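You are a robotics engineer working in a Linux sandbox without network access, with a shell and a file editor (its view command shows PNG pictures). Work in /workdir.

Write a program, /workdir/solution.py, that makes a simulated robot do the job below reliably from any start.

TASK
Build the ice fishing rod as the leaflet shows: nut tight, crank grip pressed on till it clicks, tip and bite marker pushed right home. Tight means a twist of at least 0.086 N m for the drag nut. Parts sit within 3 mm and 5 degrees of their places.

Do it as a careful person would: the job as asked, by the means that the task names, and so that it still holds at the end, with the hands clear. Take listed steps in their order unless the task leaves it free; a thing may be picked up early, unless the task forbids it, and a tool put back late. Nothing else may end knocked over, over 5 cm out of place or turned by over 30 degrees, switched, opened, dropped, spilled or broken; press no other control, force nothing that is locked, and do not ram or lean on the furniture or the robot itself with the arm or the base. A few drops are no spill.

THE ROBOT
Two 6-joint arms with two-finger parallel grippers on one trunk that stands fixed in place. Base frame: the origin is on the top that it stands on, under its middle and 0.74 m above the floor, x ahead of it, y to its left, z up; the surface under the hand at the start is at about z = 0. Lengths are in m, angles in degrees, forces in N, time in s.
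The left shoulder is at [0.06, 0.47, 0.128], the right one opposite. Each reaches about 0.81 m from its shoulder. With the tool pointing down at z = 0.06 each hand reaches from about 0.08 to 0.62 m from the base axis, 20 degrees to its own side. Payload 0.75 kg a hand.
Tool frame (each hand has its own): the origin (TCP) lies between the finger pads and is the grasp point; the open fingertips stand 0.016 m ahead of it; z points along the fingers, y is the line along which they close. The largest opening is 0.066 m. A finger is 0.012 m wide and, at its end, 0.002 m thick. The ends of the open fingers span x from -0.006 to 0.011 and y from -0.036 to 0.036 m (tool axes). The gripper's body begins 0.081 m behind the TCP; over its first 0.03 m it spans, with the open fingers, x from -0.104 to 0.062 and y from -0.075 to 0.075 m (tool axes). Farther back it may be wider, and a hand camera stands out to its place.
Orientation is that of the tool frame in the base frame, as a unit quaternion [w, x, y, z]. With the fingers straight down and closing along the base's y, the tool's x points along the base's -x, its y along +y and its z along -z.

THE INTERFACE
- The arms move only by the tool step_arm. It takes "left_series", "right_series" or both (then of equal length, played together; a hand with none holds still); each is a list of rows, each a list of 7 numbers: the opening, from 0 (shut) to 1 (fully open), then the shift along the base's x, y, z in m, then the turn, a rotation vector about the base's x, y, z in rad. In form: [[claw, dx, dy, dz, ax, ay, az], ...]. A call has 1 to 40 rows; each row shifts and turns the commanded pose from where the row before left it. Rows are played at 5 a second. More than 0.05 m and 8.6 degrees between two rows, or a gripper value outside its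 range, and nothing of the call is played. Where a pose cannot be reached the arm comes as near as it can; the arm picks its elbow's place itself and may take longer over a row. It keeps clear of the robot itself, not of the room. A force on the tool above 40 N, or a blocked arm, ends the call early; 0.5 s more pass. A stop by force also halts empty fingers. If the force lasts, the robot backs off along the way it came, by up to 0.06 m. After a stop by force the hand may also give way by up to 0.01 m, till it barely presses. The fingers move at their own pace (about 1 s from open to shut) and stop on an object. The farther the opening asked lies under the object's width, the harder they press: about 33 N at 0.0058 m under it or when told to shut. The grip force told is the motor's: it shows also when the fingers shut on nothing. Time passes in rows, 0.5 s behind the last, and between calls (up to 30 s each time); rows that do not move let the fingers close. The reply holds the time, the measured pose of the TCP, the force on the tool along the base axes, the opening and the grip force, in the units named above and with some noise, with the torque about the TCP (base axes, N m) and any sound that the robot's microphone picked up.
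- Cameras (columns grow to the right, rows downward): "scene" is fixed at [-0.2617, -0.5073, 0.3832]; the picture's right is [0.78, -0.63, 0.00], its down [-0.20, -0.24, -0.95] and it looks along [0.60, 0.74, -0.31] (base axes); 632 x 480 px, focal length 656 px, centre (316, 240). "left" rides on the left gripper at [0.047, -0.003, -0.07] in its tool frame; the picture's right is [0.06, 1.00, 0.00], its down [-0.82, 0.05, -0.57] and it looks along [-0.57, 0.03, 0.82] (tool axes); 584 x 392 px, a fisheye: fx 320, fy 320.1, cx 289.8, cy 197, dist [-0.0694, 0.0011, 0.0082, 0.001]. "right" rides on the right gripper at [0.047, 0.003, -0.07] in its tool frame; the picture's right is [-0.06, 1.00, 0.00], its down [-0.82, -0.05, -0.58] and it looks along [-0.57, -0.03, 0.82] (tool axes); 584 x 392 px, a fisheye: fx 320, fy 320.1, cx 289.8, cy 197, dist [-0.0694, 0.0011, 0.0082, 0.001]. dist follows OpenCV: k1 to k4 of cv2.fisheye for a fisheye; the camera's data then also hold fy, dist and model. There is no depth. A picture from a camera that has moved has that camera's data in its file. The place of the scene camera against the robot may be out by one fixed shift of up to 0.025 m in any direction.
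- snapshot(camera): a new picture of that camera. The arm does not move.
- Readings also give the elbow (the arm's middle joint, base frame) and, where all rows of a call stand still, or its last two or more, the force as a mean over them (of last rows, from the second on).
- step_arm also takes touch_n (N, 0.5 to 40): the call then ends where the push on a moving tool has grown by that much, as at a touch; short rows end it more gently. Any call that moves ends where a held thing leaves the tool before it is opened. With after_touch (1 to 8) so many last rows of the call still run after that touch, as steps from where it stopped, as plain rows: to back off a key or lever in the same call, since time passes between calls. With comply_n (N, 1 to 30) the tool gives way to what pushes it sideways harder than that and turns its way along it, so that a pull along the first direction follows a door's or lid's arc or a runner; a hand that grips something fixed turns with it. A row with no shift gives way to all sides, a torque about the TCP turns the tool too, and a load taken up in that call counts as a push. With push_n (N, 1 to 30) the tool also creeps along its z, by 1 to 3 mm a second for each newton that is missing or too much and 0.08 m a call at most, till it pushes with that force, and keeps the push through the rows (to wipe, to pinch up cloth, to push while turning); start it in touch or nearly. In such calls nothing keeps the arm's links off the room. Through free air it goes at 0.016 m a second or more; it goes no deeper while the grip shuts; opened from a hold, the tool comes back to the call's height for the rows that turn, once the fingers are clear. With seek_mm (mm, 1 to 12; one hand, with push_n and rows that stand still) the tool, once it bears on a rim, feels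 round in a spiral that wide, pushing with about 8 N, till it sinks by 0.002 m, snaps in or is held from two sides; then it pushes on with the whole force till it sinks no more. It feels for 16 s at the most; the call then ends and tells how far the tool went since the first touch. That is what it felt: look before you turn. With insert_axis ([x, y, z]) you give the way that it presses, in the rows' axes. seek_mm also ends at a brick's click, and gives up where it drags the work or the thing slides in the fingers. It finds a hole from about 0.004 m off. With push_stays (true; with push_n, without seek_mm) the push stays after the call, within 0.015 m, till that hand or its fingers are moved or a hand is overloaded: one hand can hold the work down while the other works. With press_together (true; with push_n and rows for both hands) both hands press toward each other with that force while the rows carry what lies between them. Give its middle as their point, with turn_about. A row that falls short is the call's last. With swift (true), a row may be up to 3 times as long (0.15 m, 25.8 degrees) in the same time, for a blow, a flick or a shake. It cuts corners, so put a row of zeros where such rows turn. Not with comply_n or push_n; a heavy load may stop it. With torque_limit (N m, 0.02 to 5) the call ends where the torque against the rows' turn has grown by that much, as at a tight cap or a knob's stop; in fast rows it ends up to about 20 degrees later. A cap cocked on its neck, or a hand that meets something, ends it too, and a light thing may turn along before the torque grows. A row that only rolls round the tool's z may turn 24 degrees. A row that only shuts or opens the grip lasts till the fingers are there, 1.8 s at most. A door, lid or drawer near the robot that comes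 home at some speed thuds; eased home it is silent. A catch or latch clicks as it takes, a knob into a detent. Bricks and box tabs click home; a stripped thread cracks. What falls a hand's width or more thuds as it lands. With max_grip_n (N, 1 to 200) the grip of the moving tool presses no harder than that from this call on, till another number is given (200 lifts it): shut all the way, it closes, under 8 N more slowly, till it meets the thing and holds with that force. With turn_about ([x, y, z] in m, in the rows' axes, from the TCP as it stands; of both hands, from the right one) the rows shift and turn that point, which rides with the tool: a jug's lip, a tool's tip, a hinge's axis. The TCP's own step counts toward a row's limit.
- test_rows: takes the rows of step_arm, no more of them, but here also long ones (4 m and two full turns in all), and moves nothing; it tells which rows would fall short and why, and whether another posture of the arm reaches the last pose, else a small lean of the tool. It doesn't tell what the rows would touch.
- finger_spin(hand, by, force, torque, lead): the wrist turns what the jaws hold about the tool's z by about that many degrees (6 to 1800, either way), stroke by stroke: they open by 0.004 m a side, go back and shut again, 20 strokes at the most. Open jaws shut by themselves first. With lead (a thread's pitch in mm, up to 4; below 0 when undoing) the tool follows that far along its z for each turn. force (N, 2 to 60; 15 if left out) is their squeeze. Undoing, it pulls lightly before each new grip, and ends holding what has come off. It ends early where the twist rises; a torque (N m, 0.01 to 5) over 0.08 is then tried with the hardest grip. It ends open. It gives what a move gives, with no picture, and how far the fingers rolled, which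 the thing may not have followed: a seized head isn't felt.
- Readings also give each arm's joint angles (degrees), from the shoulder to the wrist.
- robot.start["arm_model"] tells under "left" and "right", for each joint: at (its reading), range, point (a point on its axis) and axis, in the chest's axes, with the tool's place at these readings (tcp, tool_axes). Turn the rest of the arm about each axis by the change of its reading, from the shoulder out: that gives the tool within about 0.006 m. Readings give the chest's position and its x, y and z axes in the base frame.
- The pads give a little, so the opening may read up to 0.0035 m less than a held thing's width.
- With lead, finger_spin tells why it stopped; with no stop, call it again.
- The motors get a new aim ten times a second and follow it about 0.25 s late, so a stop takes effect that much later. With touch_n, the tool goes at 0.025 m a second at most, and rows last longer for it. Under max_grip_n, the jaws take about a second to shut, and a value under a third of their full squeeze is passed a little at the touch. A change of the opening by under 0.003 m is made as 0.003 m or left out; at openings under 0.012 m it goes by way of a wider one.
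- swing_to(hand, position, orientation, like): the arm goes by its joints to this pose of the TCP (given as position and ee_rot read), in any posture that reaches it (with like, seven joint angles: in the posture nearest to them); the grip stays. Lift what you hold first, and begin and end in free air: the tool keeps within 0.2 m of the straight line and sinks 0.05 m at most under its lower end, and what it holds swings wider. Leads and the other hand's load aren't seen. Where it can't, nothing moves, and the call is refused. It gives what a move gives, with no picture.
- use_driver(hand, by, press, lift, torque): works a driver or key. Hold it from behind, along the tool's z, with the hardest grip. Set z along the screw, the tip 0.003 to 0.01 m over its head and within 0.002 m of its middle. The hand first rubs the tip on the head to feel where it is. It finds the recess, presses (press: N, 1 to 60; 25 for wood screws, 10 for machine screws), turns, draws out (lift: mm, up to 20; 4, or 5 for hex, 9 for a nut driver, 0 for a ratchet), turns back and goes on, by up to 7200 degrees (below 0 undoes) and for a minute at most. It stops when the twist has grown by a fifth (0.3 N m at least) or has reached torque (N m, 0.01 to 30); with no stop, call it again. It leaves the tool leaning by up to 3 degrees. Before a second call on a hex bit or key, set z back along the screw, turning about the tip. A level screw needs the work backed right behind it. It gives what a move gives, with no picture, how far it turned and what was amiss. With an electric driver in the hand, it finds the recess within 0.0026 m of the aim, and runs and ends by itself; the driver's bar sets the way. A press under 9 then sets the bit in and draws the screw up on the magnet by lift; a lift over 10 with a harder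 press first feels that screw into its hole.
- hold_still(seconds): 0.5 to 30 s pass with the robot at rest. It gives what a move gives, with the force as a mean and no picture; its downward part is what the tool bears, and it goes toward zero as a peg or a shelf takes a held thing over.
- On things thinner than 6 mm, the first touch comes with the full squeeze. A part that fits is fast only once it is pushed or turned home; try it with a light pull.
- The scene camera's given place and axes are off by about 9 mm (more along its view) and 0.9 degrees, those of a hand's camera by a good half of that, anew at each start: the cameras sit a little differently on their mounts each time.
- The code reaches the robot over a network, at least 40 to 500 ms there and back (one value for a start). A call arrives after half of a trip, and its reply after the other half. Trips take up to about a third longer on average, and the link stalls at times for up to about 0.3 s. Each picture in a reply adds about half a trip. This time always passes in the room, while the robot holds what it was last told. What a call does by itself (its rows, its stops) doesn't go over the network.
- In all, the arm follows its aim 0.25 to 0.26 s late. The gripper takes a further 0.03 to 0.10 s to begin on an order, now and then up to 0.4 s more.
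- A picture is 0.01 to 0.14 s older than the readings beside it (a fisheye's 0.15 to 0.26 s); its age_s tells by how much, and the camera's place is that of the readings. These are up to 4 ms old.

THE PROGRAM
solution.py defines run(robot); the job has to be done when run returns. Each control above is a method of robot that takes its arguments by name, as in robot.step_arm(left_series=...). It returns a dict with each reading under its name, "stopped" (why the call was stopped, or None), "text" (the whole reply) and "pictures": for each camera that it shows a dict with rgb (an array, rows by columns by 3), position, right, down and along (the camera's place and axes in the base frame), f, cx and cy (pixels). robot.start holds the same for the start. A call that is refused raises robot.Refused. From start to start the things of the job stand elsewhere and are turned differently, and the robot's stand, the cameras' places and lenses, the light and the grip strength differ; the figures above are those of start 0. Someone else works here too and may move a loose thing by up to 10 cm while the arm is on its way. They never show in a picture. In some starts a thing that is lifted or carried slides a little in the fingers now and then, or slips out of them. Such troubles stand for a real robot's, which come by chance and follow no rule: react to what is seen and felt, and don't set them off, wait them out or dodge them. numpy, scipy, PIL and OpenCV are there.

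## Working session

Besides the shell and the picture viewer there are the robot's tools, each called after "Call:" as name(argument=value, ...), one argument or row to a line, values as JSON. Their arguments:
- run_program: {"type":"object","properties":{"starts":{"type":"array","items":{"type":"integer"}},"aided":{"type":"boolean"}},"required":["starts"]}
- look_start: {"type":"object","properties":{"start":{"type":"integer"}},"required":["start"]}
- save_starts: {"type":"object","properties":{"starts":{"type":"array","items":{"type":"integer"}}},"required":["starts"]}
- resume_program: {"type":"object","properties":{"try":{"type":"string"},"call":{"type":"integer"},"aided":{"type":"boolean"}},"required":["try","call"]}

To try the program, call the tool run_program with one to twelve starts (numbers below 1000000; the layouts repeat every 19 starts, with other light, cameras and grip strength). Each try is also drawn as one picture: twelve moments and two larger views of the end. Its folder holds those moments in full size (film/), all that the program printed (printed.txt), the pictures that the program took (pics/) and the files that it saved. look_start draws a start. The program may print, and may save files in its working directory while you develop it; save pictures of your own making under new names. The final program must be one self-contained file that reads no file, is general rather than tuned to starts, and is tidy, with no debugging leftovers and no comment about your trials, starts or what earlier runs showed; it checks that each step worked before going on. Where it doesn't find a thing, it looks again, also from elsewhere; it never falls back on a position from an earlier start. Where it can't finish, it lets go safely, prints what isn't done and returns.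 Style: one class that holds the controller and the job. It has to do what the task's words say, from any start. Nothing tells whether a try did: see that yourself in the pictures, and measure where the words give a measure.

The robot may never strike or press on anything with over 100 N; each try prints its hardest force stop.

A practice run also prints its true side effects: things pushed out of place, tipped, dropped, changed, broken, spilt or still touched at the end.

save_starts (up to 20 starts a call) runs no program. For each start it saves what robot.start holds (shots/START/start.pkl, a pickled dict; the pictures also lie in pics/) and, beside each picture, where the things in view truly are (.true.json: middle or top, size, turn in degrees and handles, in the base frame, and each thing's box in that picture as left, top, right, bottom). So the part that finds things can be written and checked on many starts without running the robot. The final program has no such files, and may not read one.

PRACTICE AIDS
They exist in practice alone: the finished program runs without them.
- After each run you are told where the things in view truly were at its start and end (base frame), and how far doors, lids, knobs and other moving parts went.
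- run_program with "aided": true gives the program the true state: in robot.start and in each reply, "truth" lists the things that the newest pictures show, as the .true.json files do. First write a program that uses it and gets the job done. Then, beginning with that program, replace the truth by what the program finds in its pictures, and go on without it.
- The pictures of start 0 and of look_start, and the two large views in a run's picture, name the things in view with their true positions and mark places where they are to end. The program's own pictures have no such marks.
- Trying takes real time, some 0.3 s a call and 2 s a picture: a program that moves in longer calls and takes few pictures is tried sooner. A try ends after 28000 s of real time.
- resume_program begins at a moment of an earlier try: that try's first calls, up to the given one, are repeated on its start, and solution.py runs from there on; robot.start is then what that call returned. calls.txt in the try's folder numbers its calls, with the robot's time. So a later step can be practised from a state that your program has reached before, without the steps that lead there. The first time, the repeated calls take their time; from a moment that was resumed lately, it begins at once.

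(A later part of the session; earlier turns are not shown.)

```bash
cd /workdir/runs/007_start2; head -82 printed.txt
```

```text
zero [0. 0. 0. 0. 0. 0.] -> [-0.06  0.16 -0.15  0.06 -0.16 -0.07] [ 0.3 -1.2 -0.5] [-6.4 14.2 -1.2]
zero [0. 0. 0. 0. 0. 0.] -> [-0.06  0.16 -0.15  0.06 -0.16 -0.07] [ 0.3 -1.2 -0.5] [-5.9 13.8 -0.8]
zero [0. 0. 0. 0. 0. 0.] -> [-0.06  0.16 -0.15  0.06 -0.16 -0.07] [ 0.3 -1.2 -0.5] [-5.7 13.1 -1.3]
zero [0. 0. 0. 0. 0. 0.] -> [-0.06  0.16 -0.15  0.06 -0.16 -0.07] [ 0.3 -1.2 -0.5] [-5.6 13.7 -0.2]
zero [0. 0. 0. 0. 0. 0.] -> [-0.06  0.16 -0.15  0.06 -0.16 -0.07] [ 0.3 -1.2 -0.5] [-6.4 12.8 -0.4]
j0 [0.05 0.   0.   0.   0.   0.  ] -> [-0.05  0.19 -0.24  0.06 -0.1  -0.07] [ 0.4 -1.4 -0.3] [-5.9 13.1 -1.8]
j0 [0.1 0.  0.  0.  0.  0. ] -> [-0.04  0.19 -0.41  0.   -0.04 -0.04] [ 0.6 -2.   0.5] [-6.9 12.7 -1.1]
j0 [0.15 0.   0.   0.   0.   0.  ] -> [-0.08  0.17 -0.37  0.11 -0.11 -0.11] [ 0.7 -2.   0.5] [-6.7 13.4 -1.6]
j0 [0.2 0.  0.  0.  0.  0. ] -> [ 0.03  0.45 -0.83 -0.1  -0.08 -0.06] [ 1.7 -3.8  0.6] [-7.5 13.5 -3.6]
j0 [0.25 0.   0.   0.   0.   0.  ] -> [ 0.09  0.46 -0.83 -0.1  -0.09 -0.11] [ 2.2 -3.6  0.5] [-3.9  6.1  0.9]
j0 [0.3 0.  0.  0.  0.  0. ] -> [ 0.15  0.43 -0.83 -0.1  -0.07 -0.05] [ 2.6 -3.3  0.7] [-2.8  5.3  0.4]
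j0 [0.35 0.   0.   0.   0.   0.  ] -> [ 0.15  0.43 -0.83 -0.1  -0.07 -0.05] [ 2.6 -3.3  0.7] [-3.2  5.9  0.6]
j0 [0.4 0.  0.  0.  0.  0. ] -> [ 0.35  0.46 -0.87 -0.1  -0.05 -0.08] [ 4.1 -2.7  0.7] [-5.1  9.8 -1.6]
j0 [0.45 0.   0.   0.   0.   0.  ] -> [ 0.4   0.44 -0.86 -0.1  -0.04 -0.03] [ 4.4 -2.5  0.8] [-7.7 14.1 -2.9]
j0 [0.5 0.  0.  0.  0.  0. ] -> [ 0.4   0.44 -0.86 -0.1  -0.04 -0.03] [ 4.4 -2.5  0.8] [-8.  14.2 -4. ]
j0 [0.55 0.   0.   0.   0.   0.  ] -> [ 0.44  0.4  -0.83 -0.1  -0.03  0.01] [ 4.6 -2.2  1. ] [-8.3 14.2 -4. ]
j0 [0.6 0.  0.  0.  0.  0. ] -> [ 0.43  0.41 -0.86 -0.1  -0.02  0.  ] [ 4.6 -2.3  1. ] [-7.7 13.3 -2.7]
j0 [0.65 0.   0.   0.   0.   0.  ] -> [ 0.43  0.41 -0.86 -0.1  -0.02  0.  ] [ 4.6 -2.3  1. ] [-6.7 14.1 -2.9]
j0 [0.7 0.  0.  0.  0.  0. ] -> [ 0.5   0.41 -0.85 -0.1  -0.02  0.07] [ 5.1 -2.   1. ] [-4.5  7.8 -0.7]
j0 [0.65 0.   0.   0.   0.   0.  ] -> [ 0.5   0.41 -0.85 -0.1  -0.02  0.07] [ 5.1 -2.   1. ] [-4.5  7.2 -1.7]
j0 [0.6 0.  0.  0.  0.  0. ] -> [ 0.5   0.41 -0.85 -0.1  -0.02  0.07] [ 5.1 -2.   1. ] [-7.8 12.9 -3.4]
j0 [0.55 0.   0.   0.   0.   0.  ] -> [ 0.5   0.41 -0.85 -0.1  -0.02  0.07] [ 5.1 -2.   1. ] [-5.7 12.1 -1.8]
j0 [0.5 0.  0.  0.  0.  0. ] -> [ 0.5   0.41 -0.85 -0.1  -0.02  0.07] [ 5.1 -2.   1. ] [-5.1 11.  -2.1]
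j0 [0.45 0.   0.   0.   0.   0.  ] -> [ 0.5   0.41 -0.85 -0.1  -0.02  0.07] [ 5.1 -2.   1. ] [-5.1  9.8 -1.1]
j0 [0.4 0.  0.  0.  0.  0. ] -> [ 0.5   0.41 -0.85 -0.1  -0.02  0.07] [ 5.1 -2.   1. ] [-4.   9.3 -0.6]
j0 [0.35 0.   0.   0.   0.   0.  ] -> [ 0.5   0.41 -0.85 -0.1  -0.02  0.07] [ 5.1 -2.   1. ] [-4.   8.1 -0.4]
j0 [0.3 0.  0.  0.  0.  0. ] -> [ 0.5   0.41 -0.85 -0.1  -0.02  0.07] [ 5.1 -2.   1. ] [-4.  10.8 -1.5]
j0 [0.25 0.   0.   0.   0.   0.  ] -> [ 0.5   0.41 -0.85 -0.1  -0.02  0.07] [ 5.1 -2.   1. ] [-2.3  7.7  0.1]
j0 [0.2 0.  0.  0.  0.  0. ] -> [ 0.38  0.42 -0.86 -0.1  -0.02 -0.05] [ 4.2 -2.5  1. ] [-2.1  8.3 -0.5]
j0 [0.15 0.   0.   0.   0.   0.  ] -> [ 0.23  0.44 -0.88 -0.1  -0.02 -0.08] [ 3.2 -3.1  0.9] [-2.7  5.8  0.1]
j0 [0.1 0.  0.  0.  0.  0. ] -> [ 0.22  0.43 -0.86 -0.1  -0.03 -0.1 ] [ 3.1 -3.1  0.9] [-3.1  8.3  0.5]
j0 [0.05 0.   0.   0.   0.   0.  ] -> [ 0.22  0.43 -0.86 -0.1  -0.03 -0.1 ] [ 3.1 -3.1  0.9] [-2.7  7.2 -1.3]
j0 [0. 0. 0. 0. 0. 0.] -> [ 0.15  0.42 -0.85 -0.21  0.02 -0.02] [ 2.2 -3.3  0.9] [0.1 0.5 3.6]
j0 [0.15 0.   0.   0.   0.   0.  ] -> [ 0.15  0.42 -0.85 -0.21  0.02  0.1 ] [ 2.2 -3.3  0.9] [-2.8  6.4  0. ]
j2 [0.15 0.   0.1  0.   0.   0.  ] -> [ 0.15  0.42 -0.85 -0.21  0.02  0.1 ] [ 2.2 -3.3  0.9] [-1.4  4.7  1.9]
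j2 [0.15 0.   0.2  0.   0.   0.  ] -> [ 0.16  0.45 -0.88 -0.21  0.02  0.1 ] [ 2.3 -3.4  0.8] [-4.3  9.7 -0.7]
j2 [0.15 0.   0.3  0.   0.   0.  ] -> [ 0.15  0.48 -0.79 -0.21 -0.11  0.09] [ 2.2 -3.4  0.1] [-3.4  6.4  0.2]
j2 [0.15 0.   0.4  0.   0.   0.  ] -> [ 0.15  0.48 -0.79 -0.21 -0.11  0.09] [ 2.2 -3.4  0.1] [-2.   5.2  0.9]
j2 [0.15 0.   0.5  0.   0.   0.  ] -> [ 0.14  0.48 -0.76 -0.21 -0.13  0.08] [ 2.1 -3.4  0. ] [ 2.9 -3.1  4.8]
j2 [0.15 0.   0.6  0.   0.   0.  ] -> [ 0.14  0.46 -0.74 -0.21 -0.14  0.09] [ 2.1 -3.3  0. ] [ 2.4 -3.3  4.7]
j2 [0.15 0.   0.7  0.   0.   0.  ] -> [ 0.16  0.61 -0.56 -0.21 -0.21  0.1 ] [ 1.9 -2.6 -2.1] [ 0.7 -2.2  4.5]
j2 [0.15 0.   0.8  0.   0.   0.  ] -> [ 0.16  0.61 -0.56 -0.21 -0.21  0.1 ] [ 1.9 -2.6 -2.1] [ 0.8 -1.8  4.2]
j2 [0.15 0.   0.9  0.   0.   0.  ] -> [ 0.16  0.58 -0.26 -0.21 -0.21  0.11] [ 1.3 -1.3 -3.3] [ 3.  -5.5  4.5]
j2 [0.15 0.   1.   0.   0.   0.  ] -> [ 0.16  0.58 -0.25 -0.21 -0.23  0.11] [ 1.3 -1.3 -3.4] [-0.4  1.2  3.3]
j2 [0.15 0.   1.1  0.   0.   0.  ] -> [ 0.16  0.58 -0.25 -0.21 -0.23  0.11] [ 1.3 -1.3 -3.4] [-0.7  1.2  2. ]
j2 [0.15 0.   1.2  0.   0.   0.  ] -> [ 0.14  0.57 -0.13 -0.16 -0.24  0.07] [ 1.  -0.8 -3.9] [ 1.6 -4.5  4.3]
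j2 [0.15 0.   1.3  0.   0.   0.  ] -> [ 0.15  0.55  0.09 -0.17  0.08  0.08] [ 0.1  1.2 -4.8] [-4.4  8.1 -0.3]
j2 [0.15 0.   1.4  0.   0.   0.  ] -> [ 0.14  0.54  0.1  -0.17  0.07  0.07] [ 0.   1.2 -4.8] [-3.4  8.7 -0.4]
j2 [0.15 0.   1.3  0.   0.   0.  ] -> [ 0.14  0.54  0.1  -0.17  0.07  0.07] [ 0.   1.2 -4.8] [-3.   8.6  0.6]
j2 [0.15 0.   1.2  0.   0.   0.  ] -> [ 0.15  0.48  0.17 -0.17  0.06  0.09] [ 0.   1.5 -4.7] [-2.6  5.8  0.2]
j2 [0.15 0.   1.1  0.   0.   0.  ] -> [ 0.06  0.56  0.05 -0.11 -0.05 -0.02] [-0.1  0.4 -4.7] [ 1.2 -1.2  3.1]
j2 [0.15 0.   1.   0.   0.   0.  ] -> [ 0.06  0.54  0.08 -0.11 -0.06 -0.02] [-0.1  0.5 -4.7] [-4.6  9.3 -0.6]
j2 [0.15 0.   0.9  0.   0.   0.  ] -> [ 0.06  0.54  0.08 -0.11 -0.06 -0.02] [-0.1  0.5 -4.7] [-4.8  9.8 -3.2]
j2 [0.15 0.   0.8  0.   0.   0.  ] -> [ 0.06  0.54  0.08 -0.11 -0.06 -0.02] [-0.1  0.5 -4.7] [-4.8 10.8 -2.2]
j2 [0.15 0.   0.7  0.   0.   0.  ] -> [ 0.05  0.54 -0.24 -0.11  0.26 -0.04] [ 0.   0.  -3.1] [-6.6 13.5 -3.4]
j2 [0.15 0.   0.6  0.   0.   0.  ] -> [ 0.03  0.58 -0.35 -0.17  0.23 -0.04] [ 0.  -0.7 -2.9] [-5.9 13.5 -2.3]
j2 [0.15 0.   0.5  0.   0.   0.  ] -> [ 0.04  0.51 -0.23 -0.22  0.08 -0.01] [-0.1 -0.7 -2.9] [-6.4 12.3 -1.5]
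j2 [0.15 0.   0.4  0.   0.   0.  ] -> [-0.03  0.59 -0.39 -0.06 -0.05 -0.13] [ 0.4 -1.8 -2.8] [-0.9  0.2  3. ]
j2 [0.15 0.   0.3  0.   0.   0.  ] -> [-0.03  0.59 -0.39 -0.06 -0.05 -0.13] [ 0.4 -1.8 -2.8] [-2.1  2.8  1.6]
j2 [0.15 0.   0.2  0.   0.   0.  ] -> [-0.01  0.59 -0.38 -0.06 -0.06 -0.11] [ 0.5 -1.7 -2.8] [-3.5  9.2 -0.2]
j2 [0.15 0.   0.1  0.   0.   0.  ] -> [-0.02  0.58 -0.36 -0.06 -0.06 -0.12] [ 0.4 -1.7 -2.8] [-5.  12.2 -2.2]
j2 [0.15 0.   0.   0.   0.   0.  ] -> [ 0.01  0.53 -0.55 -0.1  -0.19 -0.08] [ 1.1 -2.9 -1.5] [-6.1 14.  -3.2]
j2 [ 0.15  0.   -0.1   0.    0.    0.  ] -> [-0.06  0.5  -0.94 -0.1  -0.02 -0.26] [ 1.2 -4.4  0.7] [-4.   9.1 -1.5]
j2 [ 0.15  0.   -0.2   0.    0.    0.  ] -> [-0.04  0.55 -1.01 -0.21  0.05 -0.09] [ 1.1 -4.5  0.7] [-6. 10. -1.]
j2 [0.15 0.   0.3  0.   0.   0.  ] -> [ 0.03  0.53 -0.68 -0.26 -0.36 -0.02] [ 1.3 -4.2 -0.8] [-2.   2.7  1.6]
j4 [0.15 0.   0.3  0.   0.1  0.  ] -> [ 0.01  0.58 -0.76 -0.21 -0.23 -0.05] [ 1.3 -4.1 -0.8] [-2.7  4.8  0.9]
j4 [0.15 0.   0.3  0.   0.2  0.  ] -> [ 0.01  0.58 -0.76 -0.21 -0.23 -0.05] [ 1.3 -4.1 -0.8] [ 0.7 -2.6  1.3]
j4 [0.15 0.   0.3  0.   0.3  0.  ] -> [ 0.01  0.58 -0.76 -0.21 -0.23 -0.05] [ 1.3 -4.1 -0.8] [ 1.8 -3.9  2.6]
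j4 [0.15 0.   0.3  0.   0.4  0.  ] -> [-0.    0.53 -0.51 -0.16 -0.33 -0.07] [ 1.  -3.3 -1.7] [ 2.1 -6.3  2. ]
j4 [0.15 0.   0.3  0.   0.5  0.  ] -> [-0.01  0.6  -0.64 -0.16 -0.01 -0.08] [ 0.7 -2.9 -1.6] [-1.3  1.7  0. ]
j4 [0.15 0.   0.3  0.   0.6  0.  ] -> [ 0.04  0.61 -0.63 -0.27  0.27  0.  ] [ 0.3 -1.9 -1.7] [-2.3  3.3 -0.9]
j4 [0.15 0.   0.3  0.   0.7  0.  ] -> [ 0.04  0.58 -0.59 -0.27  0.26 -0.  ] [ 0.2 -1.8 -1.7] [-2.2  1.9 -0.3]
j4 [0.15 0.   0.3  0.   0.8  0.  ] -> [ 0.04  0.58 -0.59 -0.27  0.26 -0.  ] [ 0.2 -1.8 -1.7] [-0.4  0.6  0. ]
j4 [0.15 0.   0.3  0.   0.9  0.  ] -> [-0.    0.57 -0.59 -0.17  0.48 -0.07] [-0.1 -1.1 -1.6] [-1.8  3.2  0.6]
j4 [0.15 0.   0.3  0.   1.   0.  ] -> [-0.    0.57 -0.59 -0.17  0.48 -0.07] [-0.1 -1.1 -1.6] [-1.3  1.1  1.1]
j4 [0.15 0.   0.3  0.   0.9  0.  ] -> [-0.    0.57 -0.59 -0.17  0.48 -0.07] [-0.1 -1.1 -1.6] [-0.7  1.   0.8]
j4 [0.15 0.   0.3  0.   0.8  0.  ] -> [-0.    0.57 -0.59 -0.17  0.48 -0.07] [-0.1 -1.1 -1.6] [-1.   1.   0.4]
j4 [0.15 0.   0.3  0.   0.7  0.  ] -> [-0.    0.57 -0.59 -0.17  0.48 -0.07] [-0.1 -1.1 -1.6] [-0.3  0.8  1.4]
j4 [0.15 0.   0.3  0.   0.6  0.  ] -> [-0.02  0.6  -0.63 -0.11  0.59 -0.11] [-0.2 -0.9 -1.6] [-5.1  9.2 -2.1]
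j4 [0.15 0.   0.3  0.   0.5  0.  ] -> [ 0.03  0.59 -0.63 -0.17  0.49 -0.04] [ 0.2 -1.1 -1.6] [ 2.6 -4.5  2.6]
j4 [0.15 0.   0.3  0.   0.4  0.  ] -> [-0.01  0.56 -0.57 -0.06  0.42 -0.11] [ 0.2 -1.1 -1.6] [ 0.9 -1.6  2.8]
j4 [0.15 0.   0.3  0.   0.3  0.  ] -> [-0.01  0.56 -0.57 -0.06  0.42 -0.11] [ 0.2 -1.1 -1.6] [-3.7  7.   0.6]
```

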